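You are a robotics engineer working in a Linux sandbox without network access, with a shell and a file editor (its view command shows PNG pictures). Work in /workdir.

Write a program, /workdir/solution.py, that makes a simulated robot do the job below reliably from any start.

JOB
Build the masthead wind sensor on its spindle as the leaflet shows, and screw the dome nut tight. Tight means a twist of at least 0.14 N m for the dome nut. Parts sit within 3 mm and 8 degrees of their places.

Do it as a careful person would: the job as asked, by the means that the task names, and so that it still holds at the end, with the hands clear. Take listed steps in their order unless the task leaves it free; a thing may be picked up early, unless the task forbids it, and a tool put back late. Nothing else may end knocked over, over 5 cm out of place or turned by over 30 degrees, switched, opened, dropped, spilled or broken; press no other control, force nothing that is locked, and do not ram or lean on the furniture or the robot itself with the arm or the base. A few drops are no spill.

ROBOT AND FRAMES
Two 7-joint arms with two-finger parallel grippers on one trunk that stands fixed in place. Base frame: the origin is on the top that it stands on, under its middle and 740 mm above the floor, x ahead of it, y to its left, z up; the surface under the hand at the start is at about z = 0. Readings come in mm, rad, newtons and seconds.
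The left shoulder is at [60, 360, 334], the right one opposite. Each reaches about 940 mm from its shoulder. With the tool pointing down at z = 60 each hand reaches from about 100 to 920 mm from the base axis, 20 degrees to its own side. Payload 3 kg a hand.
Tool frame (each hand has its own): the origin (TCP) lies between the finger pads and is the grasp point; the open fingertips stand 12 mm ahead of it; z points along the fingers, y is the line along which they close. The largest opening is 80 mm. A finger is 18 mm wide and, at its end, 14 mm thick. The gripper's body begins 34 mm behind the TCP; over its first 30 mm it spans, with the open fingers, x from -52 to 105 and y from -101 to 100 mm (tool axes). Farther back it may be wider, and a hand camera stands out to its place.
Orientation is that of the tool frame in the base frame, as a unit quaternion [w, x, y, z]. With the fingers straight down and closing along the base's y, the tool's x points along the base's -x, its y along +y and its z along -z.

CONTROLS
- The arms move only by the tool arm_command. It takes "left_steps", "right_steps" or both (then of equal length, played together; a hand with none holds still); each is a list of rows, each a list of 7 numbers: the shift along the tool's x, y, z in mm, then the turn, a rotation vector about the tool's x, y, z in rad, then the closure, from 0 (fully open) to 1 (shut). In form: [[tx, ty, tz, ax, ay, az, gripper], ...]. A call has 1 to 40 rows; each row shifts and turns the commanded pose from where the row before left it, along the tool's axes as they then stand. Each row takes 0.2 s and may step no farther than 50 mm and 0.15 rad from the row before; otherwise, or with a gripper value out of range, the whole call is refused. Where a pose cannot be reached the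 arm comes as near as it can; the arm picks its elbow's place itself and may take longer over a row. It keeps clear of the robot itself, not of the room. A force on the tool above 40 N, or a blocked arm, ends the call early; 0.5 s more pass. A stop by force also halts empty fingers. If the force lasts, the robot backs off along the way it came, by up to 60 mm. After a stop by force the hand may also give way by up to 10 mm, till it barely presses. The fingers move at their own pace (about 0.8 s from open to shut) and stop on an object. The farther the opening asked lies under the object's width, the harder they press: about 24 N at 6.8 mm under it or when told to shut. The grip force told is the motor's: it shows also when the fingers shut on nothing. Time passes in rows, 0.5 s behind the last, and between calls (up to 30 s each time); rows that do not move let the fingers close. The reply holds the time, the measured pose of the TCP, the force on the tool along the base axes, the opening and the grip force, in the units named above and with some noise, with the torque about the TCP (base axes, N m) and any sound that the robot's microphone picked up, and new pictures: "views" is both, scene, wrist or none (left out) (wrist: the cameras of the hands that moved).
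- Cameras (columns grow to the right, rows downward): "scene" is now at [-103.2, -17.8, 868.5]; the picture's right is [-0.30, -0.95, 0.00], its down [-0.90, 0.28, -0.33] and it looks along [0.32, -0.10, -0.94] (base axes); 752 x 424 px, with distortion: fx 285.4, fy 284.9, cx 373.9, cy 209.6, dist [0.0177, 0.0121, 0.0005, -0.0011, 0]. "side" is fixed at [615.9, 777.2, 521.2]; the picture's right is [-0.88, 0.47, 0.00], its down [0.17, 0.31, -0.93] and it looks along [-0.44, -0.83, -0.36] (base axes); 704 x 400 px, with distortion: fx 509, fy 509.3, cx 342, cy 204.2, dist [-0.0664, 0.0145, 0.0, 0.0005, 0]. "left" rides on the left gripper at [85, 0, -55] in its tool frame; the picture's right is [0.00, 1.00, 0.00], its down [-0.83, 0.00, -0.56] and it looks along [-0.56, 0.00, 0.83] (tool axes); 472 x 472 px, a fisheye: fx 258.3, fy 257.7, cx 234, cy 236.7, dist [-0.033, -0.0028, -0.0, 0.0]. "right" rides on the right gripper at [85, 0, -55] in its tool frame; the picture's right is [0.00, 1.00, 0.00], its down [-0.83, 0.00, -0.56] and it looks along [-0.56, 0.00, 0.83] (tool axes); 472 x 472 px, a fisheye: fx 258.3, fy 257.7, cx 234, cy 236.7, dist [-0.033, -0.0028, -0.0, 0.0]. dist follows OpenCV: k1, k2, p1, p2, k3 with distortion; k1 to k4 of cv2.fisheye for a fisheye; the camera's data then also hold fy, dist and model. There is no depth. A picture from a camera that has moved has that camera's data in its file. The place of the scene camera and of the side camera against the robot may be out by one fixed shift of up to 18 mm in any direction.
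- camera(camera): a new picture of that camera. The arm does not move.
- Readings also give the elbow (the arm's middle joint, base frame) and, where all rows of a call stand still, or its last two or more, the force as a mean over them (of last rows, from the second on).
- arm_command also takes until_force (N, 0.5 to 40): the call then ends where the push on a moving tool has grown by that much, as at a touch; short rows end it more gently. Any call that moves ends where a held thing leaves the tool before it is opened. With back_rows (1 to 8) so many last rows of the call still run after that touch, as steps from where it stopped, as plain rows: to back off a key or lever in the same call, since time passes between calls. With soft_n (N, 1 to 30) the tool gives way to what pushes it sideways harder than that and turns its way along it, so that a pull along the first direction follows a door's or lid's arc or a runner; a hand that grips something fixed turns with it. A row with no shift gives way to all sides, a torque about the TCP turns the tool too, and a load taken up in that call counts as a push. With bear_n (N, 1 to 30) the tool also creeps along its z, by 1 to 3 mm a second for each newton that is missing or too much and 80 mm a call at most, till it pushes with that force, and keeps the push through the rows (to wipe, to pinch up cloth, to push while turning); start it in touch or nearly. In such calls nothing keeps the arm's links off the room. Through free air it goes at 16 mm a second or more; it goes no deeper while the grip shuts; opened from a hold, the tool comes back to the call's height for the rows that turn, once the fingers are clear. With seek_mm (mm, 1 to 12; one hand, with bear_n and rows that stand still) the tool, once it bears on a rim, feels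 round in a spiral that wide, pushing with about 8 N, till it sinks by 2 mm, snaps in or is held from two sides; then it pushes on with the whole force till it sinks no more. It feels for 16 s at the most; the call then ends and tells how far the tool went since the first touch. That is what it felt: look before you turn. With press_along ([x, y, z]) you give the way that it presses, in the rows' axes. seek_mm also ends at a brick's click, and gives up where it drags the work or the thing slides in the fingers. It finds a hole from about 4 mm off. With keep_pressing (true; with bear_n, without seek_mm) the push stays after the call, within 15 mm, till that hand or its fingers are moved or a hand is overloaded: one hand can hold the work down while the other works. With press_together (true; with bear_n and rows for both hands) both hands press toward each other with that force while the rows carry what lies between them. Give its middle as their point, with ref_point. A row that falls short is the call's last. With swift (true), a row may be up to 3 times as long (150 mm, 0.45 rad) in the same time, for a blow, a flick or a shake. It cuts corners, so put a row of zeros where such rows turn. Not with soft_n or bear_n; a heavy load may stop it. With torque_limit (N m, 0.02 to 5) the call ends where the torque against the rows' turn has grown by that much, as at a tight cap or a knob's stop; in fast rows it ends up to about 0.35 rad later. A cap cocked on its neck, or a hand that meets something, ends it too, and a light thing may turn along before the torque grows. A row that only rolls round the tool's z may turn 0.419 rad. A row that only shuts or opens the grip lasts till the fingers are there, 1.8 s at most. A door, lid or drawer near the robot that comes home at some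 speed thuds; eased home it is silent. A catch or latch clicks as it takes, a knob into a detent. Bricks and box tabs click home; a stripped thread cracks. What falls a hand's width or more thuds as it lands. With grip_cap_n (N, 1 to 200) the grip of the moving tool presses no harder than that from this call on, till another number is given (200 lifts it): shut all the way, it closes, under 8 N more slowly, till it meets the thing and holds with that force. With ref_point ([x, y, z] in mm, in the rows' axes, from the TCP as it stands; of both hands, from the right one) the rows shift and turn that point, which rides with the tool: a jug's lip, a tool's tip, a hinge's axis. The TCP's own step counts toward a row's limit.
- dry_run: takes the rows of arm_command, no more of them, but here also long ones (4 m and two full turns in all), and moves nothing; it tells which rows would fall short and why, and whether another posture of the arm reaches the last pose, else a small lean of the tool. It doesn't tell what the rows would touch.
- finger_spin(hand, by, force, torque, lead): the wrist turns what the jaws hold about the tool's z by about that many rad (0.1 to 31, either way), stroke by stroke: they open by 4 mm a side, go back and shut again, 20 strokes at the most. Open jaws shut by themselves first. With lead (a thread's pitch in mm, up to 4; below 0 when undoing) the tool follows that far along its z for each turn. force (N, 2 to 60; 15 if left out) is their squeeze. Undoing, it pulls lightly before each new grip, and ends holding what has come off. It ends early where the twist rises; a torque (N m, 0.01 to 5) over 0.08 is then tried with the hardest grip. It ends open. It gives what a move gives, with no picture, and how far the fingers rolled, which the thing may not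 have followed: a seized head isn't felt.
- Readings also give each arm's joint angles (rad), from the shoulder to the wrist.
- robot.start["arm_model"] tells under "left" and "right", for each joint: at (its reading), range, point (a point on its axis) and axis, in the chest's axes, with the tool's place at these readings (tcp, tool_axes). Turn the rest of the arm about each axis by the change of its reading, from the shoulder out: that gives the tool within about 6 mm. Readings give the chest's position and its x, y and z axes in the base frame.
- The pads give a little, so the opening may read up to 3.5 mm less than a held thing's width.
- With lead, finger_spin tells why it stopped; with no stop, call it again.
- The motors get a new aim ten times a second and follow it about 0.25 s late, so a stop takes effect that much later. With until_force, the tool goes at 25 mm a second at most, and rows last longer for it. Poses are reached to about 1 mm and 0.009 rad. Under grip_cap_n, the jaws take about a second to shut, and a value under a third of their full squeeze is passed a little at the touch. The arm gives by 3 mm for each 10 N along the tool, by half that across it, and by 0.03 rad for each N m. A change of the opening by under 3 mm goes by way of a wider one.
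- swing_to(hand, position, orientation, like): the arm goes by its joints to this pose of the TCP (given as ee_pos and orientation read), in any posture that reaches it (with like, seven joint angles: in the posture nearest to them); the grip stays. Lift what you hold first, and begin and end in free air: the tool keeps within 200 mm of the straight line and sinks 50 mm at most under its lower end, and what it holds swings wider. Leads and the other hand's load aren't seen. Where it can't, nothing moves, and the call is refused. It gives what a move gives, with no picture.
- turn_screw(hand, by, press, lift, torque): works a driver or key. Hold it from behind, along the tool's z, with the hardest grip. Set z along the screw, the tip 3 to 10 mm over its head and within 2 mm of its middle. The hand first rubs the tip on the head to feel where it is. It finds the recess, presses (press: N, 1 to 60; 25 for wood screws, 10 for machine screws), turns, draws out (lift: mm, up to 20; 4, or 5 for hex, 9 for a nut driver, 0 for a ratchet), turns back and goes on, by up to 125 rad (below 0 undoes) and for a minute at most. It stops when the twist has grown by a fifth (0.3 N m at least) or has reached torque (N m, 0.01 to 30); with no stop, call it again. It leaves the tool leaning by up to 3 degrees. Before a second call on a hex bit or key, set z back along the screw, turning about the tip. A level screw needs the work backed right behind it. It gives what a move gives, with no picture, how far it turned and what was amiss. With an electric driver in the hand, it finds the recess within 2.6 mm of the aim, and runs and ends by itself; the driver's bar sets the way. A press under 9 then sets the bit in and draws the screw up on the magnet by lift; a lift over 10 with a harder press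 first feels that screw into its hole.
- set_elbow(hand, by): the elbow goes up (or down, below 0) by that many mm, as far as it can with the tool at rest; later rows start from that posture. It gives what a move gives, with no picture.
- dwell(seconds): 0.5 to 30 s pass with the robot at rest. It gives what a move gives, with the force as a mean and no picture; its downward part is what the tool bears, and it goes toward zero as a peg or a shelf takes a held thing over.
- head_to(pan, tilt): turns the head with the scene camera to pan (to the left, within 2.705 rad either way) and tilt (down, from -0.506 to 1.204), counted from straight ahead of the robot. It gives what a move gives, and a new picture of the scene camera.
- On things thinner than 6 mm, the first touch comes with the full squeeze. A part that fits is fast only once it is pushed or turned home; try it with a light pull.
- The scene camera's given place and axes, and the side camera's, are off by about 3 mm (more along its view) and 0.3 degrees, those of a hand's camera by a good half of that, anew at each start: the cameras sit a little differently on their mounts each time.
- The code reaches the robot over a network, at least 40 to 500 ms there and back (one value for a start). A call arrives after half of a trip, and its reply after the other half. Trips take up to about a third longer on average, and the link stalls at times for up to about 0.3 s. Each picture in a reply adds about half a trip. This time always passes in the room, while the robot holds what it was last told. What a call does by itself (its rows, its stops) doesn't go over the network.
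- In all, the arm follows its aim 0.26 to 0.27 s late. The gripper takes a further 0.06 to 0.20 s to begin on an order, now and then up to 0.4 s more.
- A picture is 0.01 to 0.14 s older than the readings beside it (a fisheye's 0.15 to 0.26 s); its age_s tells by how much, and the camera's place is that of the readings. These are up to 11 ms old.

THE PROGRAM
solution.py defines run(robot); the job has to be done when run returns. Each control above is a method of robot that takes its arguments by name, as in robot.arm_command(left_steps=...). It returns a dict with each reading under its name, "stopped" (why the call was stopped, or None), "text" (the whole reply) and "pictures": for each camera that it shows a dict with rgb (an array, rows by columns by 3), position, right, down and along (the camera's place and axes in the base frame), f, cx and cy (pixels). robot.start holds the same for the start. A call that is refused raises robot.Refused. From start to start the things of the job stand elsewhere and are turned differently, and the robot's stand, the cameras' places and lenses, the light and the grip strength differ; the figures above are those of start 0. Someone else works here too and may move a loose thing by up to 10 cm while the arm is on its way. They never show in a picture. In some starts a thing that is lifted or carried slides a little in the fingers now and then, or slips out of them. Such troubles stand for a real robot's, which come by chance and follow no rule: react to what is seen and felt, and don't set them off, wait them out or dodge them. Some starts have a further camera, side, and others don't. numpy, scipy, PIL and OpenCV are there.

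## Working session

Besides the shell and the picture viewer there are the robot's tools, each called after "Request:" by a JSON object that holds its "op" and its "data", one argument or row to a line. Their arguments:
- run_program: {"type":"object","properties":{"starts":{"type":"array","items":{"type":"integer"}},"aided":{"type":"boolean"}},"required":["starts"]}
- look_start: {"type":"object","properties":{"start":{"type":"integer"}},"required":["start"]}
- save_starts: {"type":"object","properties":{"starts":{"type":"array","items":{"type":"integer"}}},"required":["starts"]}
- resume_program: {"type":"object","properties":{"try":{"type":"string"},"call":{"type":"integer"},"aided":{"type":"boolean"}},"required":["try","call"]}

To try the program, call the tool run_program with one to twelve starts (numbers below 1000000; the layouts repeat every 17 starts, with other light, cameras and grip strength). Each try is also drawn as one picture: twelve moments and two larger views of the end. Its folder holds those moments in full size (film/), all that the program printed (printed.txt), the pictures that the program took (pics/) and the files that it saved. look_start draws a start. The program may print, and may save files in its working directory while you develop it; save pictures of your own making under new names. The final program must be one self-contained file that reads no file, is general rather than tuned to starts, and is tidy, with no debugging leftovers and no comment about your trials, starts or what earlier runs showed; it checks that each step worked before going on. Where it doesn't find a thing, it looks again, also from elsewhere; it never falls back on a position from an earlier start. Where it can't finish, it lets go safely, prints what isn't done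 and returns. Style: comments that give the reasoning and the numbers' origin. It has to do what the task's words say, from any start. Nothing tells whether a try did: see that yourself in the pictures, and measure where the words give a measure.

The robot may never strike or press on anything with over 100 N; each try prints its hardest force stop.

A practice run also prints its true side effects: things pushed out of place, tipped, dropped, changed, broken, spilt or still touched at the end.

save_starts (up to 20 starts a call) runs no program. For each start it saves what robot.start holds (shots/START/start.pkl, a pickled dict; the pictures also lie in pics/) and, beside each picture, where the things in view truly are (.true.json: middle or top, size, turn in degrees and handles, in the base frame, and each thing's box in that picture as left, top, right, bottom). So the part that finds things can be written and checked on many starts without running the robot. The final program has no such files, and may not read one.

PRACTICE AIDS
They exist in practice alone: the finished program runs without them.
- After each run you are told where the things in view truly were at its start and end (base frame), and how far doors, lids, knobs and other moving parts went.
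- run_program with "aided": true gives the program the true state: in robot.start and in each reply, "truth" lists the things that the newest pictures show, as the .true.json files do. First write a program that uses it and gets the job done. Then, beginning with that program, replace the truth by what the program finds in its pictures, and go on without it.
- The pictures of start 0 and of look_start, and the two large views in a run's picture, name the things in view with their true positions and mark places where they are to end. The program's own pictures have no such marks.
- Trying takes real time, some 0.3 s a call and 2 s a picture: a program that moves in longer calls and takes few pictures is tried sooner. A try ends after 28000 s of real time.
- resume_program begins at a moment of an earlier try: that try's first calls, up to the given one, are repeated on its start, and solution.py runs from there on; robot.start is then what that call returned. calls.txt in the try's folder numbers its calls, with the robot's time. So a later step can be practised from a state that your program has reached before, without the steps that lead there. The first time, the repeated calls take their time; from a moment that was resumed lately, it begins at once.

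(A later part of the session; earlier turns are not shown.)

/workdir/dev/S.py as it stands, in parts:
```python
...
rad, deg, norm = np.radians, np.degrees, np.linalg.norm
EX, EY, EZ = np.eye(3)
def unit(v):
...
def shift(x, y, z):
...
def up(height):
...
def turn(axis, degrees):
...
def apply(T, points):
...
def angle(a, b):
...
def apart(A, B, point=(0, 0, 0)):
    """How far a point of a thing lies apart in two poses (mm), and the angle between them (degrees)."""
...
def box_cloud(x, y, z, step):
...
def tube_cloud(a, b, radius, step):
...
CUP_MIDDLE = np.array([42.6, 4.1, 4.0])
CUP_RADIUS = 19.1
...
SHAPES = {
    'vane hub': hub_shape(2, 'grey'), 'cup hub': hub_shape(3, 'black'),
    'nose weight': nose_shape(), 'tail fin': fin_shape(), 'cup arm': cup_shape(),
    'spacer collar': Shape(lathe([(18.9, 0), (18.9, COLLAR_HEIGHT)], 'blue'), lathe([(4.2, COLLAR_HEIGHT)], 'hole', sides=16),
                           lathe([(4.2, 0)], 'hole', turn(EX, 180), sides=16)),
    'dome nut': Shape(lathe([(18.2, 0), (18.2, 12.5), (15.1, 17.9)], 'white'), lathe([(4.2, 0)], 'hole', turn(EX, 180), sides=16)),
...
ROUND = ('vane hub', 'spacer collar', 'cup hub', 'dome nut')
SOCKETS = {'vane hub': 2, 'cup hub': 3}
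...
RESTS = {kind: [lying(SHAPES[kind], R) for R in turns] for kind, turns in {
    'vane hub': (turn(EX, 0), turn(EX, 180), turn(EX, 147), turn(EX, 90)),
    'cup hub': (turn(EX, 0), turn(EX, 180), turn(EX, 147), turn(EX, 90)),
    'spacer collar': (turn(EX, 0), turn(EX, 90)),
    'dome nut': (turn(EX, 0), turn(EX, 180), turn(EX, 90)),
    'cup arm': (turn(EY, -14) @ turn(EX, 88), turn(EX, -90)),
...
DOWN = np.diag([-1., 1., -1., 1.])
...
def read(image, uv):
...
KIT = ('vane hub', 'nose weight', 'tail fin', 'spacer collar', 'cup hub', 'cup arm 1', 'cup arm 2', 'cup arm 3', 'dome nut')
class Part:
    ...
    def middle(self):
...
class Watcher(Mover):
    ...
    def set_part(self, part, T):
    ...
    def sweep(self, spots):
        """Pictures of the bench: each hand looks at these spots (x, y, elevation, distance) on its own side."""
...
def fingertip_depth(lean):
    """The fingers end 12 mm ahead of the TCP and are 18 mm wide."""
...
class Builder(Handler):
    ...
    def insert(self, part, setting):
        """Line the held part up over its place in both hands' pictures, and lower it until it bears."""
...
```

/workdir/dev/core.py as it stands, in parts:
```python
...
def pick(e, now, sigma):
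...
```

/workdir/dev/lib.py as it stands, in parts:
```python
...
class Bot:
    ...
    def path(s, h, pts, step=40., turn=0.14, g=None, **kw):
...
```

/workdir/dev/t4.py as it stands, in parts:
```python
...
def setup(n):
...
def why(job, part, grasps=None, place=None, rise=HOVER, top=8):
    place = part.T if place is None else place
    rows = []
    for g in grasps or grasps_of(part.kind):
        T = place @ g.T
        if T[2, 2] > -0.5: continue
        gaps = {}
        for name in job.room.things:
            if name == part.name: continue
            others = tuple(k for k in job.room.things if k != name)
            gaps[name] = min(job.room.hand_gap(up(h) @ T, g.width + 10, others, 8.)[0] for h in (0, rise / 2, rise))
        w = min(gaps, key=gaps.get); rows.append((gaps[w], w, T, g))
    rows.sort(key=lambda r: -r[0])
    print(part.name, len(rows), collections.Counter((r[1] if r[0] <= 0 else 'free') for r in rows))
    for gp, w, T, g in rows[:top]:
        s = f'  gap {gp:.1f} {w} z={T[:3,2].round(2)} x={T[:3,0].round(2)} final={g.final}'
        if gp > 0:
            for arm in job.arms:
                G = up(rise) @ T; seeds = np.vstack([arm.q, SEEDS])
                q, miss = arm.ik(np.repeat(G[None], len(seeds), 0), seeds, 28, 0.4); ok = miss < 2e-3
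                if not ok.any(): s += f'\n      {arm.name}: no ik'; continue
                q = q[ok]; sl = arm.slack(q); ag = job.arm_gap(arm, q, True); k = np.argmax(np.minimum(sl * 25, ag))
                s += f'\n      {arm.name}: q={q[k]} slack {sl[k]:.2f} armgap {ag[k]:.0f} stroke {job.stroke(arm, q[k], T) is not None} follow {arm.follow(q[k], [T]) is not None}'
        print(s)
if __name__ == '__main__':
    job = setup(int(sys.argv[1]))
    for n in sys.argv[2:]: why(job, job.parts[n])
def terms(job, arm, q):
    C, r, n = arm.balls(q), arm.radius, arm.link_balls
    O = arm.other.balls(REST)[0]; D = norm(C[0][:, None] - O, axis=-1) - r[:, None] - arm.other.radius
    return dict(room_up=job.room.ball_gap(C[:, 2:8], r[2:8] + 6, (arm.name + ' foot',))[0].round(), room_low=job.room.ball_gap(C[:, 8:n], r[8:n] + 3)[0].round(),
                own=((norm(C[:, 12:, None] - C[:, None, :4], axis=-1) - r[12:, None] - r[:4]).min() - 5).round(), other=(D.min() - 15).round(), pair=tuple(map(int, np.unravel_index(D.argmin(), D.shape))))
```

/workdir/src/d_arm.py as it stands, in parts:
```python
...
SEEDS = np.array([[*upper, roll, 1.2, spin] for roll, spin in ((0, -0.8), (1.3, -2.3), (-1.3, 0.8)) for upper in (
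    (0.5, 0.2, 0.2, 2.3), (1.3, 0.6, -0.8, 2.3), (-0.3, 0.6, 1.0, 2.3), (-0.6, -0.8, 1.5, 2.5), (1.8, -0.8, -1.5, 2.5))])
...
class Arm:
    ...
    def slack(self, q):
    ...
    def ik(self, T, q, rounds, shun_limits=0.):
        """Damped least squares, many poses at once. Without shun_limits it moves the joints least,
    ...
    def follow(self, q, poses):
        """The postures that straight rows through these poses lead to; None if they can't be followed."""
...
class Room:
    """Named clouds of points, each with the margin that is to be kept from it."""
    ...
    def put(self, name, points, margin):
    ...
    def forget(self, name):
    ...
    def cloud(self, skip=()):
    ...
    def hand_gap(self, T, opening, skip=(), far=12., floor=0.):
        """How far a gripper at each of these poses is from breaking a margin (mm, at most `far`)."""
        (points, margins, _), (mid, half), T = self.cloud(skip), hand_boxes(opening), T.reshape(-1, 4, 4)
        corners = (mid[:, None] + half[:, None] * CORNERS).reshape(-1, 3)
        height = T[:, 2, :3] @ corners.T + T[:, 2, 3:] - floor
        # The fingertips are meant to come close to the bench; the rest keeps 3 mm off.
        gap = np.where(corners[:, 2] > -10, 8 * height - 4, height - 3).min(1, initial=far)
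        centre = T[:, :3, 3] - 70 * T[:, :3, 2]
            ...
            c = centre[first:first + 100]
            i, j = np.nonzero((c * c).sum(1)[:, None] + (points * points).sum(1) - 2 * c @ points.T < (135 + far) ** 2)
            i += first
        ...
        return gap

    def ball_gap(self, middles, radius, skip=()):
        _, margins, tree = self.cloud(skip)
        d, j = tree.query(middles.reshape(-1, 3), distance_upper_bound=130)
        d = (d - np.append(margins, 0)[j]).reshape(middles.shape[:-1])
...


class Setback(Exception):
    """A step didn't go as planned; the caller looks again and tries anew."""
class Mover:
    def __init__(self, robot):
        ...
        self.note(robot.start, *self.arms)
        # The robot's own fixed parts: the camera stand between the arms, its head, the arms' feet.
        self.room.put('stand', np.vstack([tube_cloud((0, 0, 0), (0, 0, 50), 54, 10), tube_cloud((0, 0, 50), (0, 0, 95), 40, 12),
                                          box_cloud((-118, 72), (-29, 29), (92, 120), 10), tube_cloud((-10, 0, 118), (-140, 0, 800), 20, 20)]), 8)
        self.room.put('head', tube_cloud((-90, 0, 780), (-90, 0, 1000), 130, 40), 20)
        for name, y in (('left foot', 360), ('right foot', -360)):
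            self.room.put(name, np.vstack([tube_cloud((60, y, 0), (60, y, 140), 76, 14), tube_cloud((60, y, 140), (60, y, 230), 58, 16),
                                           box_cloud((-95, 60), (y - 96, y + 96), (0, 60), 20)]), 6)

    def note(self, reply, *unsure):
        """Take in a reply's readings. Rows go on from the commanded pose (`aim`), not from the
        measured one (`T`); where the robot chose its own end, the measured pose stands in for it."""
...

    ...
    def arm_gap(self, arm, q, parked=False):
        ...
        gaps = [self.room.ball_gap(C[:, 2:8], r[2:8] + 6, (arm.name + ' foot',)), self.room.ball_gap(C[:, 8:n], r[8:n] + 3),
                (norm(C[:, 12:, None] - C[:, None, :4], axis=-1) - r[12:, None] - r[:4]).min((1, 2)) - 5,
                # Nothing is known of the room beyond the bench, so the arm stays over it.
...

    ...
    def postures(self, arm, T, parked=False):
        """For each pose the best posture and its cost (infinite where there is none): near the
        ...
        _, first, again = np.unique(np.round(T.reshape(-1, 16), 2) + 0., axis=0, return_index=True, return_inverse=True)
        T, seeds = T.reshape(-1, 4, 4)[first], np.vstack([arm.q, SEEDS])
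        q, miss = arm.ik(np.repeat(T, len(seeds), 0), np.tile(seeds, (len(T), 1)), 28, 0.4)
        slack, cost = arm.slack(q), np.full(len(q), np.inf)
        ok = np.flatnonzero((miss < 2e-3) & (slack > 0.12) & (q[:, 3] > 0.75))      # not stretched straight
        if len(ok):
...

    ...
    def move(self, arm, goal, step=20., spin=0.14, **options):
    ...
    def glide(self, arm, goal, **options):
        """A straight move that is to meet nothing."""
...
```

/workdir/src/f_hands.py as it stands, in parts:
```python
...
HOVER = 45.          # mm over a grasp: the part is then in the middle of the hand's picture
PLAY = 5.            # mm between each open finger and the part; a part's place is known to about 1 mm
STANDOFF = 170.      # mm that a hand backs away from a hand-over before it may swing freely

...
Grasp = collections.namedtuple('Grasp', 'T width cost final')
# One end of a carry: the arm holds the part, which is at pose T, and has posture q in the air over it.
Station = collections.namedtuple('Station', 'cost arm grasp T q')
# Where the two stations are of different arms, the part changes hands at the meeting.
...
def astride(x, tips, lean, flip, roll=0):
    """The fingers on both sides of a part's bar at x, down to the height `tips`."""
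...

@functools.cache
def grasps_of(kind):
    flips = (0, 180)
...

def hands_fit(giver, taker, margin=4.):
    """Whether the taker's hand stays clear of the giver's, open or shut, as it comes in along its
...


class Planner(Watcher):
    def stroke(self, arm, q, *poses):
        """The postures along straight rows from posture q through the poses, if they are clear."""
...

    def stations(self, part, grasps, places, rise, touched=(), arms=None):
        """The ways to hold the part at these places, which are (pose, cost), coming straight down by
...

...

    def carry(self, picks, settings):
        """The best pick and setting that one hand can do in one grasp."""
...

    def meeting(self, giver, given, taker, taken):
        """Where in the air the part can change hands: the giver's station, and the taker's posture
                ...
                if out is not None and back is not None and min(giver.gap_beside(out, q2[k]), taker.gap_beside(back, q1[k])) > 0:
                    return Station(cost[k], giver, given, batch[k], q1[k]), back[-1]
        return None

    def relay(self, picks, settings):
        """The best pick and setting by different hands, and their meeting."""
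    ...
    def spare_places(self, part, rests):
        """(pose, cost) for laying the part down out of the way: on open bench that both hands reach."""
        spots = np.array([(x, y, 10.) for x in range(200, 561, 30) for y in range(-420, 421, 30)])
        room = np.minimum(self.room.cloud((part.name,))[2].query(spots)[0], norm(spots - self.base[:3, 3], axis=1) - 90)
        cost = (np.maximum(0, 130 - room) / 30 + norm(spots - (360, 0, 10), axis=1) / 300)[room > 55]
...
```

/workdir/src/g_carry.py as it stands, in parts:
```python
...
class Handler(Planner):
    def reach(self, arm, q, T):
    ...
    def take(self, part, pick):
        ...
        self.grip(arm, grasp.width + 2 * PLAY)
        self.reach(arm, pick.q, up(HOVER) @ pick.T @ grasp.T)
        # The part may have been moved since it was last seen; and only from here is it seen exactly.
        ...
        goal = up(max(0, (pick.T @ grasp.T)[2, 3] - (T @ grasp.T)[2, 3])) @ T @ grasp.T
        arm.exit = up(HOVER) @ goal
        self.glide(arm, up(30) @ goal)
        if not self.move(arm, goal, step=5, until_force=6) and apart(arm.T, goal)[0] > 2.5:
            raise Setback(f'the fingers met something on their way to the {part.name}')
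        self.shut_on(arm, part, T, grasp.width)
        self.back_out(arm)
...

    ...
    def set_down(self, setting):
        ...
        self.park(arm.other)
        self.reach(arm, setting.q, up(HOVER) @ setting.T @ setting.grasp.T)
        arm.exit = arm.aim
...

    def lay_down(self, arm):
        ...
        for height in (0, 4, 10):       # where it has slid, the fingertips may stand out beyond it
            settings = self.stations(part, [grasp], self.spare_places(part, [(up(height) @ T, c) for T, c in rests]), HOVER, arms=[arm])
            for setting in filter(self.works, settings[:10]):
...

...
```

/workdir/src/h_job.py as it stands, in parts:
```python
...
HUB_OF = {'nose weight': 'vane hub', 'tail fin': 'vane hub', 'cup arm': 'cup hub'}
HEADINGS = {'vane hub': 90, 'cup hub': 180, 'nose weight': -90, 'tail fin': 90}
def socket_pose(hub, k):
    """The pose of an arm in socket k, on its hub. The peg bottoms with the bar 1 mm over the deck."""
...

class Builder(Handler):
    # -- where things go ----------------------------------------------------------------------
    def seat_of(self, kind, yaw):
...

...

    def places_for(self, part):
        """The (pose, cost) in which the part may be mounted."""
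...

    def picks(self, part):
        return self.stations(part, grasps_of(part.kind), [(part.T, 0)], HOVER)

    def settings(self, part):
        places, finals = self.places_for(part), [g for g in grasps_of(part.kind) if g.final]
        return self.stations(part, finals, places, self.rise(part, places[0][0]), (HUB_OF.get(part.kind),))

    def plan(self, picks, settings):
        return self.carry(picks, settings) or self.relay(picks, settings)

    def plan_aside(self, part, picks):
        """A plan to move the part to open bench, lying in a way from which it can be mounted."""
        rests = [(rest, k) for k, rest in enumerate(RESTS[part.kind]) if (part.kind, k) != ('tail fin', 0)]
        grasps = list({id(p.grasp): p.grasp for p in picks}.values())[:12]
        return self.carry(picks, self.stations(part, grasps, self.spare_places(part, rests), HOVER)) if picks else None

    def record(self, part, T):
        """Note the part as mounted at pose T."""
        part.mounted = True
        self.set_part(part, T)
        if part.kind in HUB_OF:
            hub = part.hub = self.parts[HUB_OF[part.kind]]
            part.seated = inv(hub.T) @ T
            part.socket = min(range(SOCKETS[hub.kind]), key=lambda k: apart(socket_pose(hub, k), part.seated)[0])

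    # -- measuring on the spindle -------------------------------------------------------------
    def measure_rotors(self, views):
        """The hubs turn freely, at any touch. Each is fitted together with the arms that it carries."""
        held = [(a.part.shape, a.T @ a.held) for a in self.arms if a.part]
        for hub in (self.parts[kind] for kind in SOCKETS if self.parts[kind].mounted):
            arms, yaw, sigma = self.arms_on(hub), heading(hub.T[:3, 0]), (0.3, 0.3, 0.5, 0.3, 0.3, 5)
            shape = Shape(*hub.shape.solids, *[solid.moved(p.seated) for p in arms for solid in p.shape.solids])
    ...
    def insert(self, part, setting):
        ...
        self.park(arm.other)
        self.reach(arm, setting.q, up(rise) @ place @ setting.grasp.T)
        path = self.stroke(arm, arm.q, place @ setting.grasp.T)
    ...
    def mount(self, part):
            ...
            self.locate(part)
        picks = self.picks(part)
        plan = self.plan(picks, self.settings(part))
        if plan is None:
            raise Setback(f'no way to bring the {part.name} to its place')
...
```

View /workdir/v/a.png

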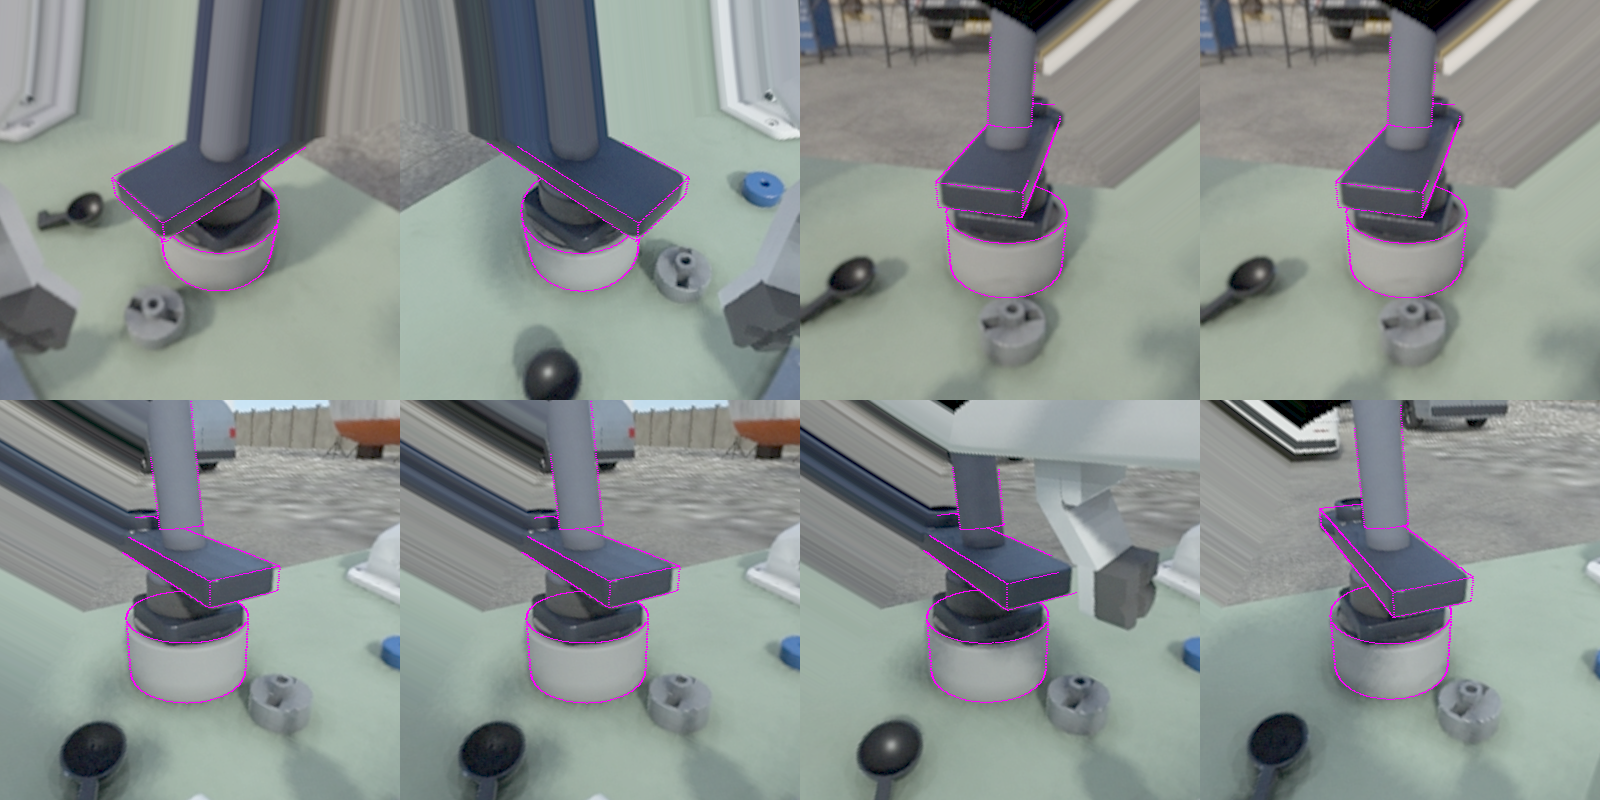

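```bash
cd /workdir && python3 - <<'E'
p='src/d_arm.py'; s=open(p).read()
old=s[s.index("        # The robot's own fixed parts"):s.index("    def note(self")]
new='''        # The robot's own fixed parts: the camera stand between the arms, its head, the arms' feet.
        # The robot itself lets no hand come nearer to a foot than about 24 mm.
        self.room.put('stand', np.vstack([tube_cloud((0, 0, 0), (0, 0, 66), 49, 8), tube_cloud((0, 0, 66), (0, 0, 90), 34, 10),
                                          box_cloud((-118, 72), (-26, 26), (90, 107), 7), tube_cloud((-5, 0, 107), (-140, 0, 800), 18, 20)]), 5)
        self.room.put('head', tube_cloud((-90, 0, 780), (-90, 0, 1000), 130, 40), 20)
        for name, y in (('left foot', 360), ('right foot', -360)):
            self.room.put(name, np.vstack([tube_cloud((60, y, 0), (60, y, 140), 76, 14), tube_cloud((60, y, 140), (60, y, 230), 58, 16),
                                           box_cloud((-95, 60), (y - 96, y + 96), (0, 60), 20)]), 24)

'''
s=s.replace(old,new)
s=s.replace("points @ T","points @ T").replace("(135 + far) ** 2","(135 + far + margins) ** 2")
s=s.replace("r[12:, None] - r[:4]).min((1, 2)) - 5,","r[12:, None] - r[:4]).min((1, 2)) - 10,")
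s=s.replace("distance_upper_bound=130","distance_upper_bound=140")
open(p,'w').write(s)
E
python3 build.py; python3 - <<'E'
import sys; sys.path.insert(0,'/workdir/dev')
from t4 import *
job=setup(0); part=job.parts['vane hub']; res=[]
for lean in range(-35,66,5):
    h=1.8+fingertip_depth(lean); row=[]
    T=np.array([shift(87,25,0)@turn(EZ,a)@up(h)@DOWN@turn(EY,lean) for a in range(0,360,10)])
    g=job.room.hand_gap(T,53,(part.name,),12.)
    k=g.argmax(); out=f'lean {lean} n={(g>0).sum()} best {g[k]:.1f} z={T[k,:3,2].round(2)}'
    for name,way in (('up',lambda T:EZ),('back',lambda T:-T[:3,2]),('out',lambda T:unit(unit(-T[:3,2]*[1,1,0])+0.6*EZ))):
        gg=np.min([job.room.hand_gap(np.array([shift(*way(t)*d)@t for t in T]),53,(part.name,),12.) for d in (0,15,30,45)],0); out+=f'  {name}: {(gg>0).sum()} {gg.max():.1f}'
    print(out)
E
```

```text
lean -35 n=0 best -9.2 z=[-0.56 -0.1  -0.82]  up: 0 -9.2  back: 0 -9.2  out: 0 -9.2
lean -30 n=0 best -8.4 z=[-0.5   0.   -0.87]  up: 0 -10.2  back: 0 -8.4  out: 0 -8.4
lean -25 n=0 best -10.8 z=[-0.21 -0.37 -0.91]  up: 0 -11.0  back: 0 -10.8  out: 0 -10.8
lean -20 n=0 best -11.6 z=[-0.12 -0.32 -0.94]  up: 0 -13.2  back: 0 -11.6  out: 0 -11.6
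lean -15 n=0 best -13.2 z=[-0.09 -0.24 -0.97]  up: 0 -14.5  back: 0 -13.2  out: 0 -13.2
lean -10 n=0 best -14.5 z=[-0.16  0.06 -0.98]  up: 0 -15.5  back: 0 -15.5  out: 0 -15.5
lean -5 n=0 best -15.5 z=[-0.08 -0.03 -1.  ]  up: 0 -17.0  back: 0 -16.8  out: 0 -15.9
lean 0 n=0 best -13.2 z=[ 0.  0. -1.]  up: 0 -15.0  back: 0 -15.0  out: 0 -15.0
lean 5 n=0 best -9.8 z=[-0.06 -0.07 -1.  ]  up: 0 -11.5  back: 0 -10.3  out: 0 -13.3
lean 10 n=0 best -9.5 z=[-0.09 -0.15 -0.98]  up: 0 -10.3  back: 0 -9.5  out: 0 -13.3
lean 15 n=0 best -8.0 z=[-0.24  0.09 -0.97]  up: 0 -9.1  back: 0 -8.0  out: 0 -8.0
lean 20 n=0 best -5.8 z=[-0.32  0.12 -0.94]  up: 0 -10.3  back: 0 -5.8  out: 0 -7.5
lean 25 n=0 best -4.3 z=[-0.37  0.21 -0.91]  up: 0 -8.6  back: 0 -4.3  out: 0 -6.1
lean 30 n=0 best -3.4 z=[-0.43  0.25 -0.87]  up: 0 -7.0  back: 0 -3.4  out: 0 -5.8
lean 35 n=0 best -1.9 z=[-0.44  0.37 -0.82]  up: 0 -7.8  back: 0 -1.9  out: 0 -9.7
lean 40 n=0 best -3.3 z=[-0.49  0.41 -0.77]  up: 0 -6.7  back: 0 -7.2  out: 0 -7.2
lean 45 n=0 best -4.9 z=[-0.45  0.54 -0.71]  up: 0 -6.1  back: 0 -6.1  out: 0 -6.1
lean 50 n=0 best -5.2 z=[-0.13 -0.75 -0.64]  up: 0 -5.2  back: 0 -5.2  out: 0 -5.2
lean 55 n=0 best -6.3 z=[-0.63 -0.53 -0.57]  up: 0 -6.3  back: 0 -6.3  out: 0 -6.3
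lean 60 n=0 best -12.3 z=[-0.66 -0.56 -0.5 ]  up: 0 -12.3  back: 0 -12.3  out: 0 -12.3
lean 65 n=0 best -18.3 z=[-0.78 -0.45 -0.42]  up: 0 -18.3  back: 0 -18.3  out: 0 -18.3
```

```bash
cd /workdir && python3 - <<'E'
import sys; sys.path.insert(0,'/workdir/dev')
from t4 import *
job=setup(0); part=job.parts['vane hub']; res=[]
for lean in (-35,-25,20,28,35,42,50):
  for dh,roll in ((0,0),(7,0),(7,15),(7,-15)):
    h=1.8+fingertip_depth(lean)+dh; row=[]
    T=np.array([shift(87,25,0)@turn(EZ,a)@up(h)@DOWN@turn(EY,lean)@turn(EX,roll) for a in range(0,360,5)])
    g=job.room.hand_gap(T,53,(part.name,),12.)
    k=g.argmax(); lim=min((n for n in job.room.things if n!=part.name), key=lambda n: job.room.hand_gap(T[k],53,tuple(m for m in job.room.things if m!=n),12.)[0])
    out=f'lean {lean} dh {dh} roll {roll} n={(g>0).sum()} best {g[k]:.1f} {lim} z={T[k,:3,2].round(2)}'
    for name,way in (('up',lambda T:EZ),('back',lambda T:-T[:3,2])):
        gg=np.min([job.room.hand_gap(np.array([shift(*way(t)*d)@t for t in T]),53,(part.name,),12.) for d in (0,15,30,45)],0); out+=f'  {name}: {(gg>0).sum()} {gg.max():.1f}'
    print(out)
E
```

```text
lean -35 dh 0 roll 0 n=0 best -9.2 stand z=[-0.41  0.41 -0.82]  up: 0 -9.2  back: 0 -9.2
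lean -35 dh 7 roll 0 n=0 best -7.7 stand z=[-0.57  0.   -0.82]  up: 0 -7.7  back: 0 -7.7
lean -35 dh 7 roll 15 n=0 best -6.5 stand z=[-0.61  0.   -0.79]  up: 0 -6.5  back: 0 -6.5
lean -35 dh 7 roll -15 n=0 best -7.2 base z=[-0.57 -0.21 -0.79]  up: 0 -7.2  back: 0 -7.2
lean -25 dh 0 roll 0 n=0 best -9.6 stand z=[-0.11 -0.41 -0.91]  up: 0 -11.0  back: 0 -9.6
lean -25 dh 7 roll 0 n=0 best -10.2 stand z=[-0.11 -0.41 -0.91]  up: 0 -10.8  back: 0 -10.2
lean -25 dh 7 roll 15 n=0 best -6.6 stand z=[-0.33 -0.36 -0.88]  up: 0 -6.6  back: 0 -6.6
lean -25 dh 7 roll -15 n=0 best -6.6 stand z=[-0.46 -0.14 -0.88]  up: 0 -6.6  back: 0 -6.6
lean 20 dh 0 roll 0 n=0 best -5.8 stand z=[-0.32  0.12 -0.94]  up: 0 -8.3  back: 0 -5.8
lean 20 dh 7 roll 0 n=0 best -4.3 stand z=[-0.32  0.12 -0.94]  up: 0 -8.2  back: 0 -4.3
lean 20 dh 7 roll 15 n=0 best -9.3 stand z=[-0.33 -0.26 -0.91]  up: 0 -9.3  back: 0 -9.3
lean 20 dh 7 roll -15 n=0 best -9.3 stand z=[-0.36 -0.22 -0.91]  up: 0 -9.3  back: 0 -9.3
lean 28 dh 0 roll 0 n=0 best -3.4 stand z=[-0.41  0.23 -0.88]  up: 0 -7.6  back: 0 -3.4
lean 28 dh 7 roll 0 n=0 best -3.9 stand z=[-0.41  0.23 -0.88]  up: 0 -7.2  back: 0 -3.9
lean 28 dh 7 roll 15 n=0 best -4.8 stand z=[-0.52  0.   -0.85]  up: 0 -4.8  back: 0 -4.8
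lean 28 dh 7 roll -15 n=0 best -4.8 stand z=[-0.37 -0.37 -0.85]  up: 0 -4.8  back: 0 -4.8
lean 35 dh 0 roll 0 n=0 best -1.9 stand z=[-0.44  0.37 -0.82]  up: 0 -7.8  back: 0 -1.9
lean 35 dh 7 roll 0 n=0 best -0.9 stand z=[-0.47  0.33 -0.82]  up: 0 -3.9  back: 0 -3.5
lean 35 dh 7 roll 15 n=5 best 0.4 stand z=[-0.61  0.05 -0.79]  up: 1 0.0  back: 1 0.4
lean 35 dh 7 roll -15 n=1 best 0.3 stand z=[-0.39 -0.47 -0.79]  up: 1 0.2  back: 1 0.3
lean 42 dh 0 roll 0 n=0 best -4.1 stand z=[-0.47  0.47 -0.74]  up: 0 -6.8  back: 0 -7.2
lean 42 dh 7 roll 0 n=0 best -1.9 stand z=[-0.51  0.43 -0.74]  up: 0 -2.0  back: 0 -2.0
lean 42 dh 7 roll 15 n=0 best -0.3 spindle z=[-0.69 -0.08 -0.72]  up: 0 -0.3  back: 0 -2.7
lean 42 dh 7 roll -15 n=3 best 1.4 stand z=[-0.46 -0.52 -0.72]  up: 3 1.4  back: 3 1.4
lean 50 dh 0 roll 0 n=0 best -5.1 base z=[-0.76 -0.07 -0.64]  up: 0 -5.1  back: 0 -5.2
lean 50 dh 7 roll 0 n=0 best -0.3 stand z=[-0.38 -0.66 -0.64]  up: 0 -0.3  back: 0 -0.3
lean 50 dh 7 roll 15 n=2 best 0.8 spindle z=[-0.65 -0.44 -0.62]  up: 2 0.7  back: 2 0.8
lean 50 dh 7 roll -15 n=3 best 2.0 stand z=[-0.5  -0.61 -0.62]  up: 3 2.0  back: 3 2.0
```

```bash
cd /workdir && python3 - <<'E'
p='src/d_arm.py'; s=open(p).read()
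s=s.replace("tube_cloud((-5, 0, 107), (-140, 0, 800), 18, 20)]), 5)","tube_cloud((-5, 0, 107), (-140, 0, 800), 20, 14)]), 3.5)")
old=s[s.index("        T, seeds = T.reshape(-1, 4, 4)[first], np.vstack([arm.q, SEEDS])"):s.index("        slack, cost = arm.slack(q), np.full")]
new='''        # Few poses get more seeds: in a tight spot, the elbow's place decides.
        T, more = T.reshape(-1, 4, 4)[first], np.tile(SEEDS, (min(4, 30 // len(first)), 1))
        seeds = np.vstack([arm.q, SEEDS, np.clip(more + self.random.normal(0, 0.5, more.shape), arm.lo, arm.hi)])
        q, miss = arm.ik(np.repeat(T, len(seeds), 0), np.tile(seeds, (len(T), 1)), 28, 0.4)
'''
s=s.replace(old,new).replace("(slack > 0.12) & (q[:, 3] > 0.75)","(slack > 0.08) & (q[:, 3] > 0.7)")
open(p,'w').write(s)

p='src/f_hands.py'; s=open(p).read()
s=s.replace('''# One end of a carry: the arm holds the part, which is at pose T, and has posture q in the air over it.
Station = collections.namedtuple('Station', 'cost arm grasp T q')''','''# One end of a carry: the arm holds the part, which is at pose T. It comes straight from, and goes
# back to, the place in free air that the shift `away` leads to; there it has posture q.
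Station = collections.namedtuple('Station', 'cost arm grasp T away q')''')
old=s[s.index("@functools.cache\ndef grasps_of"):s.index("def hands_fit")]
new='''def grasp_choices(kind):
    flips = (0, 180)
    if kind == 'cup arm':
        # It is mounted from above by its bar. It lies with that side sideways, so one hand takes it
        # across the cup's rim and passes it to the other.
        def rim(side, height, roll, lean, flip):
            return shift(*CUP_MIDDLE) @ turn(EX, -90 * side) @ turn(EZ, roll) @ up(height) @ turn(EY, lean) @ turn(EZ, flip) @ DOWN
        return ([Grasp(astride(10, 1, lean, flip), 7.4, abs(lean) / 30, True) for lean in (0, -10, -20) for flip in flips]
                + [Grasp(rim(side, 2.5 if side > 0 else 1 + fingertip_depth(lean), roll, lean, flip), 2 * CUP_RADIUS, abs(roll) / 40 + abs(lean - 14) / 60, False)
                   for side in (1, -1) for roll in (0, 15, -15, 30, -30, 45, -45) for lean in (0, 14, 28) for flip in flips])
    if kind == 'nose weight':
        # By the bar close to the peg, the fingertips just over the hub's deck; else by the round weight.
        return ([Grasp(astride(x, 1, lean, flip), 8., abs(lean) / 30 + flip / 400 + (14 - x) / 8, True)
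                 for x in (14, 10) for lean in (0, 12, 25, -10, -20) for flip in flips]
                + [Grasp(astride(37, -2, lean, flip, roll), 14.5, 1 + abs(lean) / 40, roll == 0)
                   for roll in range(0, 360, 30) for lean in (0, 15, 30) for flip in flips])
    if kind == 'tail fin':
        # Astride the bar, as near to the peg as the rack allows; by the blade if the arms get no nearer.
        return ([Grasp(astride(x, -5, lean, flip), 8., abs(lean) / 30 + flip / 400 + (x - 25) / 30, True)
                 for x in (25, 40, 55) for lean in (0, 12, 24, -12) for flip in flips]
                + [Grasp(astride(90, 0, lean, flip), 2.4, 3 + abs(lean) / 40, True) for lean in (0, 20, 40) for flip in flips]
                + [Grasp(astride(x, 0.6, lean, flip, roll), 7., abs(lean) / 40, False)
                   for x in (25, 58) for roll in (90, -90) for lean in (0, 15, -15) for flip in flips])
    # Round parts are held across their drum. The two lowest sit so far down the spindle that it
    # would meet the palm; leaning by 42 degrees lets it pass between the palm and the camera. The
    # nut is held high, so that the fingers stay over the cups while they turn it.
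    drum = SHAPES[kind].solids[0].corners
    best = {'cup hub': 0, 'dome nut': 0}.get(kind, 42)
    holds = [(lean, 6.5 if kind == 'dome nut' and lean == 0 else 1.8) for lean in (0, 20, 35, 42, 58, -25, -42, -58, 90, -90, 122, -122, 138, -138, 180)]
    grasps = []
    for lean, tips in holds + [(lean, 8.) for lean in (35, 42, 50) if kind in SOCKETS]:
        depth = tips + fingertip_depth(lean)
        height = depth if abs(lean) <= 90 else drum[:, 2].max() - depth
        final = lean == 0 if kind == 'dome nut' else best * 0.8 <= lean < 60
        cost = min(abs(lean - best) / 40, 0.6) + 0.7 * (tips == 8)
        grasps += [Grasp(turn(EZ, a) @ up(height) @ DOWN @ turn(EY, lean), 2 * drum[:, 0].max(), cost, final) for a in range(0, 360, 10)]
    return grasps


@functools.cache
def grasps_of(kind):
    """The choices in which the opened hand stays clear of the part itself."""
    room, high = Room(), up(1000)
    room.put(kind, apply(high, SHAPES[kind].cloud), 1.5)
    return [g for g in grasp_choices(kind) if room.hand_gap(high @ g.T, g.width + 2 * PLAY, far=1.)[0] > 0]


'''
s=s.replace(old,new)
old=s[s.index("    def stations(self"):s.index("    def carry(self")]
new='''    def stations(self, part, grasps, places, rise=None, touched=None, arms=None):
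        """The ways to hold the part at these places, which are (pose, cost); the cheapest first. With
        `rise` the hand comes straight down by so many mm; on the bench it may also come along its
        fingers. `touched` names a thing that the fingertips come close to."""
        ways = [(g, T, cost, (rise or HOVER) * EZ) for g in grasps for T, cost in places if (T @ g.T)[2, 2] < -0.5]
        if rise is None and part.kind != 'tail fin':
            ways += [(g, T, cost + 0.5, -HOVER * (T @ g.T)[:3, 2]) for g, T, cost, _ in ways if (T @ g.T)[2, 2] > -0.95]
        tools, away = np.array([T @ g.T for g, T, *_ in ways]).reshape(-1, 4, 4), np.array([shift(*way[3]) for way in ways]).reshape(-1, 4, 4)
        gap = np.full(len(ways), 8.)
        for width in {g.width for g in grasps}:
            i = [k for k, way in enumerate(ways) if way[0].width == width]
            for share in np.linspace(0, 1, int((rise or HOVER) / 15) + 1):
                moved = (np.eye(4) + share * (away[i] - np.eye(4))) @ tools[i]
                gap[i] = np.minimum(gap[i], self.room.hand_gap(moved, width + 2 * PLAY, (part.name, touched), 8.))
                i = [k for k in i if gap[k] > -SQUEEZE]
        free, found = np.flatnonzero(gap > -SQUEEZE), []
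        for arm in (arms or self.arms) if len(free) else ():
            for k, q, cost in zip(free, *self.postures(arm, away[free] @ tools[free], True)):
                grasp, T, extra, _ = ways[k]
                tight, across = (8 - gap[k]) / 8 + 1.5 * max(0, -gap[k]), max(0, -arm.side * T[1, 3]) / 300
                found.append(Station(cost + extra + grasp.cost + tight + across, arm, grasp, T, away[k], q))
        return sorted((s for s in found if np.isfinite(s.cost)), key=lambda s: s.cost)

    def works(self, station):
        return self.stroke(station.arm, station.q, station.T @ station.grasp.T) is not None

'''
s=s.replace(old,new)
s=s.replace("Station(cost[k], giver, given, batch[k], q1[k])","Station(cost[k], giver, given, batch[k], np.eye(4), q1[k])")
s=s.replace("STANDOFF = 170.","SQUEEZE = 2.         # mm by which a margin may be broken, slowly and by feel, where nothing else will do\nSTANDOFF = 170.")
s=s.replace("norm(spots - self.base[:3, 3], axis=1) - 90)","norm(spots - self.base[:3, 3], axis=1) - 140)")
s=s.replace("on open bench that both hands reach.","on open bench, beyond the fin's sweep.")
open(p,'w').write(s)

p='src/g_carry.py'; s=open(p).read()
s=s.replace("self.reach(arm, pick.q, up(HOVER) @ pick.T @ grasp.T)","self.reach(arm, pick.q, pick.away @ pick.T @ grasp.T)")
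s=s.replace('''        arm.exit = up(HOVER) @ goal
        self.glide(arm, up(30) @ goal)
        if not self.move(arm, goal, step=5, until_force=6) and apart(arm.T, goal)[0] > 2.5:
            raise Setback(f'the fingers met something on their way to the {part.name}')
''','''        arm.exit = pick.away @ goal
        self.glide(arm, arm.exit)
        self.move(arm, goal, step=5, until_force=6)
        if apart(arm.T, goal)[0] > 2.5:
            arm.shunned.append(pick.q)
            raise Setback(f'the hand was held up on its way to the {part.name}')
''')
s=s.replace("self.reach(arm, setting.q, up(HOVER) @ setting.T @ setting.grasp.T)","self.reach(arm, setting.q, setting.away @ setting.T @ setting.grasp.T)")
s=s.replace("for T, c in rests]), HOVER, arms=[arm])","for T, c in rests]), HOVER, arms=[arm])")
open(p,'w').write(s)

p='src/h_job.py'; s=open(p).read()
old=s[s.index("    def picks(self"):s.index("    def record(self")]
new='''    def picks(self, part):
        return self.stations(part, grasps_of(part.kind), [(part.T, 0)])

    def plan_mount(self, part):
        picks, places = self.picks(part), self.places_for(part)
        grasps, rise = [g for g in grasps_of(part.kind) if g.final], self.rise(part, places[0][0])
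        # An upright round part can be put down and taken anew; the others may have to change hands.
        if part.kind in ROUND and part.T[2, 2] > 0.8:
            return self.carry(picks, self.stations(part, cheapest_grasps([p for p in picks if p.grasp.final], 24), places, rise))
        settings = self.stations(part, grasps, places, rise, HUB_OF.get(part.kind))
        return self.carry(picks, settings) or self.relay(picks, settings)

    def plan_aside(self, part):
        """A plan to move the part to open bench, if possible to lie there in its usual way."""
        picks, rests = self.picks(part), [(rest, k) for k, rest in enumerate(RESTS[part.kind]) if (part.kind, k) != ('tail fin', 0)]
        return self.carry(picks, self.stations(part, cheapest_grasps(picks, 8), self.spare_places(part, rests), HOVER))

    def hemmed_in(self, part):
        """Whether the arms that are mounted before this part will bar the hands' way to it."""
        earlier = KIT[:KIT.index(part.name)]
        if 'nose weight' not in earlier or norm(part.middle - self.base[:3, 3]) > 280:
            return False
        arms = [('vane hub', kind, HEADINGS[kind] + a) for kind in ('nose weight', 'tail fin') for a in (-15, 0, 15)]
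        arms += [('cup hub', 'cup arm', a) for a in range(0, 360, 30) if 'cup hub' in earlier]
        self.room.put('rotors', np.vstack([apply(self.seat_of(hub, a) @ socket_pose(self.parts[hub], 0), SHAPES[kind].cloud[::2])
                                           for hub, kind, a in arms]), 4)
        free = any(self.works(pick) for pick in self.picks(part)[:10] if pick.cost < 4)
        self.room.forget('rotors')
        return not free

'''
s=s.replace(old,new)
s=s.replace('''class Builder(Handler):''','''def cheapest_grasps(stations, count):
    return list({id(s.grasp): s.grasp for s in stations}.values())[:count]


class Builder(Handler):''')
s=s.replace("self.reach(arm, setting.q, up(rise) @ place @ setting.grasp.T)","self.reach(arm, setting.q, setting.away @ place @ setting.grasp.T)")
s=s.replace('''        picks = self.picks(part)
        plan = self.plan(picks, self.settings(part))
''','''        plan = self.plan_mount(part)
''')
open(p,'w').write(s)
E
python3 build.py; cat > dev/t3.py <<'E'
"""offline: plan the whole sequence for each layout"""
import sys; sys.path.insert(0, '/workdir/dev')
from t4 import *
def desc(s):
    G = s.T @ s.grasp.T; return f'{s.arm.name[0]}{s.cost:.1f}(lean {angle(G[:3, 2], -EZ):.0f} x{s.grasp.T[0, 3]:.0f})'
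def text(plan): return 'NO PLAN' if plan is None else f'{desc(plan.pick)} {desc(plan.setting)}' + (f' meet {plan.meeting[0].T[:3, 3].round()} {plan.meeting[0].cost:.1f}' if plan.meeting else '')
def aside(job, part, tag):
    plan = job.plan_aside(part); print(f'  {tag} {part.name} at {part.middle[:2].round()} aside:', text(plan), plan.setting.T[:2, 3].round() if plan else '')
    if plan: job.set_part(part, plan.setting.T)
    return plan
for n in map(int, sys.argv[1:]):
    job = setup(n); t0 = time.process_time()
    print('layout', n, job.base[:2, 3])
    for name in KIT:
        if job.hemmed_in(job.parts[name]): aside(job, job.parts[name], 'hemmed')
    for name in KIT:
        part = job.parts[name]; plan = job.plan_mount(part)
        if plan is None and aside(job, part, 'no plan'): plan = job.plan_mount(part)
        if plan is None or plan.pick.cost > 3 or plan.setting.cost > 2.5 or (plan.meeting and part.kind != 'cup arm') or name == 'tail fin':
            print(f'  {name:14s} at {part.middle[:2].round()} {text(plan)}', flush=True)
        job.record(part, plan.setting.T if plan else job.places_for(part)[0][0])
    print('  cpu', round(time.process_time() - t0))
E
export OMP_NUM_THREADS=1 OPENBLAS_NUM_THREADS=1; (python3 dev/t3.py 0 1 2 3 4 5 6 7 8 > v/p1.txt 2>&1 & python3 dev/t3.py 9 10 11 12 13 14 15 16 > v/p2.txt 2>&1; wait); cat v/p1.txt v/p2.txt
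```

```text
layout 0 [220. -20.]
  tail fin       at [218. 272.] r3.1(lean 14 x41) r2.5(lean 12 x41)
  cpu 38
layout 1 [320. -20.]
  hemmed cup arm 2 at [321.  38.] aside: l1.0(lean 2 x43) l1.3(lean 2 x43) [541. 273.]
  tail fin       at [318. 272.] r2.4(lean 2 x25) r0.2(lean 0 x25)
  cpu 56
layout 2 [320. -20.]
  hemmed cup arm 3 at [171. -97.] aside: l2.4(lean 9 x43) l2.4(lean 9 x43) [559. 296.]
  tail fin       at [318. 272.] r2.4(lean 2 x25) r0.2(lean 0 x25)
  cpu 55
layout 3 [320.  80.]
  hemmed cup arm 1 at [208. 122.] aside: r1.4(lean 14 x43) r1.5(lean 14 x43) [ 429. -153.]
  tail fin       at [318. 372.] l2.5(lean 14 x41) l2.6(lean 12 x41)
  cpu 68
layout 4 [270.  30.]
  hemmed spacer collar at [245. 153.] aside: l1.1(lean 42 x0) l1.1(lean 42 x0) [470. 270.]
  no plan nose weight at [228.  35.] aside: NO PLAN 
  nose weight    at [228.  35.] NO PLAN
  tail fin       at [268. 322.] l2.7(lean 2 x55) l6.7(lean 0 x55)
  no plan cup arm 2 at [ 221. -264.] aside: NO PLAN 
  cup arm 2      at [ 221. -264.] NO PLAN
  no plan cup arm 3 at [310. -92.] aside: NO PLAN 
  cup arm 3      at [310. -92.] NO PLAN
  cpu 58
layout 5 [320.  30.]
  hemmed cup arm 1 at [286. -25.] aside: l0.8(lean 2 x43) l1.2(lean 2 x43) [489. 297.]
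  tail fin       at [318. 322.] l2.2(lean 2 x40) l1.2(lean 0 x40)
  no plan cup arm 3 at [ 221. -356.] aside: r1.7(lean 14 x43) r1.4(lean 14 x43) [ 451. -237.]
  cpu 67
layout 6 [320.  80.]
  hemmed cup arm 2 at [327.  -8.] aside: l1.6(lean 9 x43) l2.6(lean 9 x43) [512. 337.]
  tail fin       at [318. 372.] l2.5(lean 14 x41) l2.6(lean 12 x41)
  cup arm 1      at [ 494. -260.] r3.7(lean 12 x43) l0.7(lean 10 x8) meet [457. 110. 135.] 1.4
  cpu 56
layout 7 [320.  80.]
  hemmed spacer collar at [336. 198.] aside: r1.4(lean 42 x0) r1.1(lean 42 x0) [ 560. -180.]
  tail fin       at [318. 372.] l2.6(lean 14 x41) l2.6(lean 12 x41)
  cpu 52
layout 8 [320. -70.]
  hemmed cup arm 2 at [ 328. -187.] aside: l1.4(lean 14 x43) l1.5(lean 14 x43) [529. 296.]
  tail fin       at [318. 222.] r2.0(lean 2 x25) r0.2(lean 0 x25)
  cpu 66
layout 9 [320. -20.]
  tail fin       at [318. 272.] r2.4(lean 2 x25) r0.2(lean 0 x25)
  no plan cup arm 2 at [ 255. -221.] aside: l2.6(lean 5 x43) l1.7(lean 5 x43) [471. 184.]
  cpu 66
layout 10 [320.  80.]
  hemmed cup arm 3 at [425.  89.] aside: l0.4(lean 2 x43) l1.6(lean 2 x43) [541. 363.]
  no plan nose weight at [331. -14.] aside: r0.9(lean 7 x12) r2.0(lean 7 x12) [ 538. -390.]
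  tail fin       at [318. 372.] l2.2(lean 2 x25) l0.9(lean 0 x25)
  cpu 56
layout 11 [270. -20.]
  tail fin       at [268. 272.] r2.4(lean 2 x40) r0.8(lean 0 x40)
  cpu 62
layout 12 [270.  30.]
  hemmed cup arm 1 at [234. -46.] aside: l0.6(lean 2 x43) l1.3(lean 2 x43) [459. 327.]
  tail fin       at [268. 322.] l2.7(lean 2 x55) l2.6(lean 0 x55)
  cpu 55
layout 13 [320.  30.]
  hemmed cup arm 1 at [247. -54.] aside: r0.5(lean 2 x43) r1.2(lean 2 x43) [ 422. -263.]
  hemmed dome nut at [296. 115.] aside: r0.7(lean 0 x0) r1.5(lean 0 x0) [ 530. -360.]
  no plan nose weight at [127. 237.] aside: NO PLAN 
  nose weight    at [127. 237.] NO PLAN
  tail fin       at [318. 322.] l2.2(lean 2 x25) l0.5(lean 0 x25)
  cpu 61
layout 14 [270. 130.]
  hemmed cup hub at [157. 241.] aside: r1.9(lean 25 x0) r1.9(lean 25 x0) [ 560. -240.]
  hemmed cup arm 3 at [416.  81.] aside: r4.9(lean 22 x43) r5.0(lean 22 x43) [ 381. -266.]
  no plan nose weight at [311. 112.] aside: l3.1(lean 4 x6) l3.3(lean 4 x6) [492. 420.]
  no plan tail fin at [268. 422.] aside: NO PLAN 
  tail fin       at [268. 422.] NO PLAN
  cup arm 2      at [ 186. -252.] l3.8(lean 22 x43) r1.0(lean 10 x8) meet [ 432. -218.  219.] 2.0
  cpu 62
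layout 15 [320.  80.]
  tail fin       at [318. 372.] l2.8(lean 2 x25) l0.9(lean 0 x25)
  no plan spacer collar at [196. 386.] aside: l3.0(lean 25 x0) l2.5(lean 25 x0) [530. 390.]
  cpu 50
layout 16 [320. -20.]
  hemmed cup arm 1 at [500.   6.] aside: r2.5(lean 22 x43) r5.2(lean 22 x43) [ 411. -296.]
  hemmed cup arm 3 at [389.  24.] aside: l1.1(lean 2 x43) l1.4(lean 2 x43) [529. 326.]
  tail fin       at [318. 272.] r2.4(lean 2 x25) r0.2(lean 0 x25)
  cpu 49
```

```bash
cd /workdir && python3 - <<'E'
import re
s=open('dev/t4.py').read()
s=s.replace("if gp > 0:","if gp > -2:").replace("r[0] <= 0","r[0] <= -2")
s=s.replace("""follow {arm.follow(q[k], [T]) is not None}'""","""follow {arm.follow(q[k], [T]) is not None} ' + ' '.join(f'{a}={b}' for a, b in terms(job, arm, q[k]).items() if a == 'pair' or b < 12)""")
i=s.index("if __name__"); j=s.index("def terms")
s=s[:i]+s[j:]+s[i:j]
s=s.replace("r[:4]).min() - 5)","r[:4]).min() - 10)")
open('dev/t4.py','w').write(s)
E
python3 dev/t4.py 13 "nose weight" | cut -c1-200;  python3 dev/t4.py 14 "tail fin"| cut -c1-200; python3 dev/t4.py 4 "nose weight"| cut -c1-200
```

```text
nose weight 38 Counter({'left foot': 25, 'stand': 13})
  gap -23.4 left foot z=[ 0.43  0.59 -0.69] x=[0.4  0.56 0.73] final=True
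  gap -28.7 left foot z=[ 0.31  0.42 -0.85] x=[0.5  0.69 0.52] final=True
  gap -28.7 left foot z=[ 0.31  0.42 -0.85] x=[-0.5  -0.69 -0.52] final=True
  gap -31.9 left foot z=[ 0.28  0.39 -0.88] x=[0.52 0.71 0.48] final=True
  gap -31.9 left foot z=[ 0.28  0.39 -0.88] x=[-0.52 -0.71 -0.48] final=True
  gap -32.1 left foot z=[ 0.28  0.39 -0.88] x=[0.52 0.71 0.48] final=True
  gap -32.1 left foot z=[ 0.28  0.39 -0.88] x=[-0.52 -0.71 -0.48] final=True
  gap -33.8 stand z=[ 0.43  0.59 -0.69] x=[-0.4  -0.56 -0.73] final=True
tail fin 26 Counter({'free': 19, 'left foot': 6, 'stand': 1})
  gap 8.0 stand z=[-0.04  0.   -1.  ] x=[ 1.   -0.   -0.04] final=True
      left: q=[ 0.62  0.23 -1.14  2.84 -2.47 -0.31 -1.17] slack 0.20 armgap 30 stroke True follow True pair=(1, 0)
      right: no ik
  gap 8.0 stand z=[-0.25  0.   -0.97] x=[-0.97  0.    0.25] final=True
      left: no ik
      right: no ik
  gap 8.0 stand z=[-0.25  0.   -0.97] x=[ 0.97 -0.   -0.25] final=True
      left: q=[ 0.63  0.46 -1.02  2.68 -2.54 -0.54 -0.96] slack 0.04 armgap 80 stroke True follow True pair=(1, 0)
      right: no ik
  gap 8.0 stand z=[-0.44  0.   -0.9 ] x=[ 0.9  -0.   -0.44] final=True
      left: q=[-1.39 -1.37  1.75  2.91  1.28  1.54  2.05] slack 0.03 armgap 30 stroke False follow False pair=(6, 0)
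      right: no ik
  gap 8.0 stand z=[ 0.17  0.   -0.99] x=[ 0.99 -0.    0.17] final=True
      left: q=[ 0.64 -0.1  -1.44  3.01 -2.37 -0.03 -1.57] slack 0.02 armgap -24 stroke False follow False own=-24.0 pair=(1, 0)
      right: q=[ 1.07  1.36  0.79  0.72 -0.99  1.28 -1.51] slack 0.37 armgap -66 stroke False follow True room_low=-34.0 other=-66.0 pair=(12, 1)
  gap 8.0 stand z=[-0.04  0.   -1.  ] x=[-1.    0.    0.04] final=True
      left: q=[-1.25  0.31  1.22  2.84  2.24 -0.37 -2.31] slack 0.20 armgap 41 stroke False follow False pair=(1, 0)
      right: no ik
  gap 8.0 stand z=[-0.04  0.   -1.  ] x=[ 1.   -0.   -0.04] final=True
      left: q=[ 0.58  0.26 -1.07  2.79 -2.45 -0.33 -1.14] slack 0.24 armgap 47 stroke True follow True pair=(1, 0)
      right: no ik
  gap 8.0 stand z=[-0.25  0.   -0.97] x=[-0.97  0.    0.25] final=True
      left: q=[-1.33 -1.09  1.67  3.01  1.36  1.18 -1.07] slack 0.03 armgap 22 stroke False follow False pair=(6, 0)
      right: no ik
nose weight 22 Counter({'stand': 16, 'spindle': 4, 'base': 2})
  gap -17.2 base z=[-0.41 -0.28 -0.87] x=[-0.72 -0.48  0.5 ] final=False
  gap -17.2 base z=[-0.41 -0.28 -0.87] x=[ 0.72  0.48 -0.5 ] final=False
  gap -27.2 spindle z=[ 0. -0. -1.] x=[-0.83 -0.56  0.  ] final=False
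  gap -27.2 spindle z=[ 0. -0. -1.] x=[0.83 0.56 0.  ] final=False
  gap -27.7 spindle z=[-0.21 -0.14 -0.97] x=[-0.8  -0.54  0.26] final=False
  gap -27.7 spindle z=[-0.21 -0.14 -0.97] x=[ 0.8   0.54 -0.26] final=False
  gap -51.8 stand z=[-0.48  0.26 -0.84] x=[-0.73 -0.65  0.22] final=False
  gap -51.8 stand z=[-0.48  0.26 -0.84] x=[ 0.73  0.65 -0.22] final=False
```

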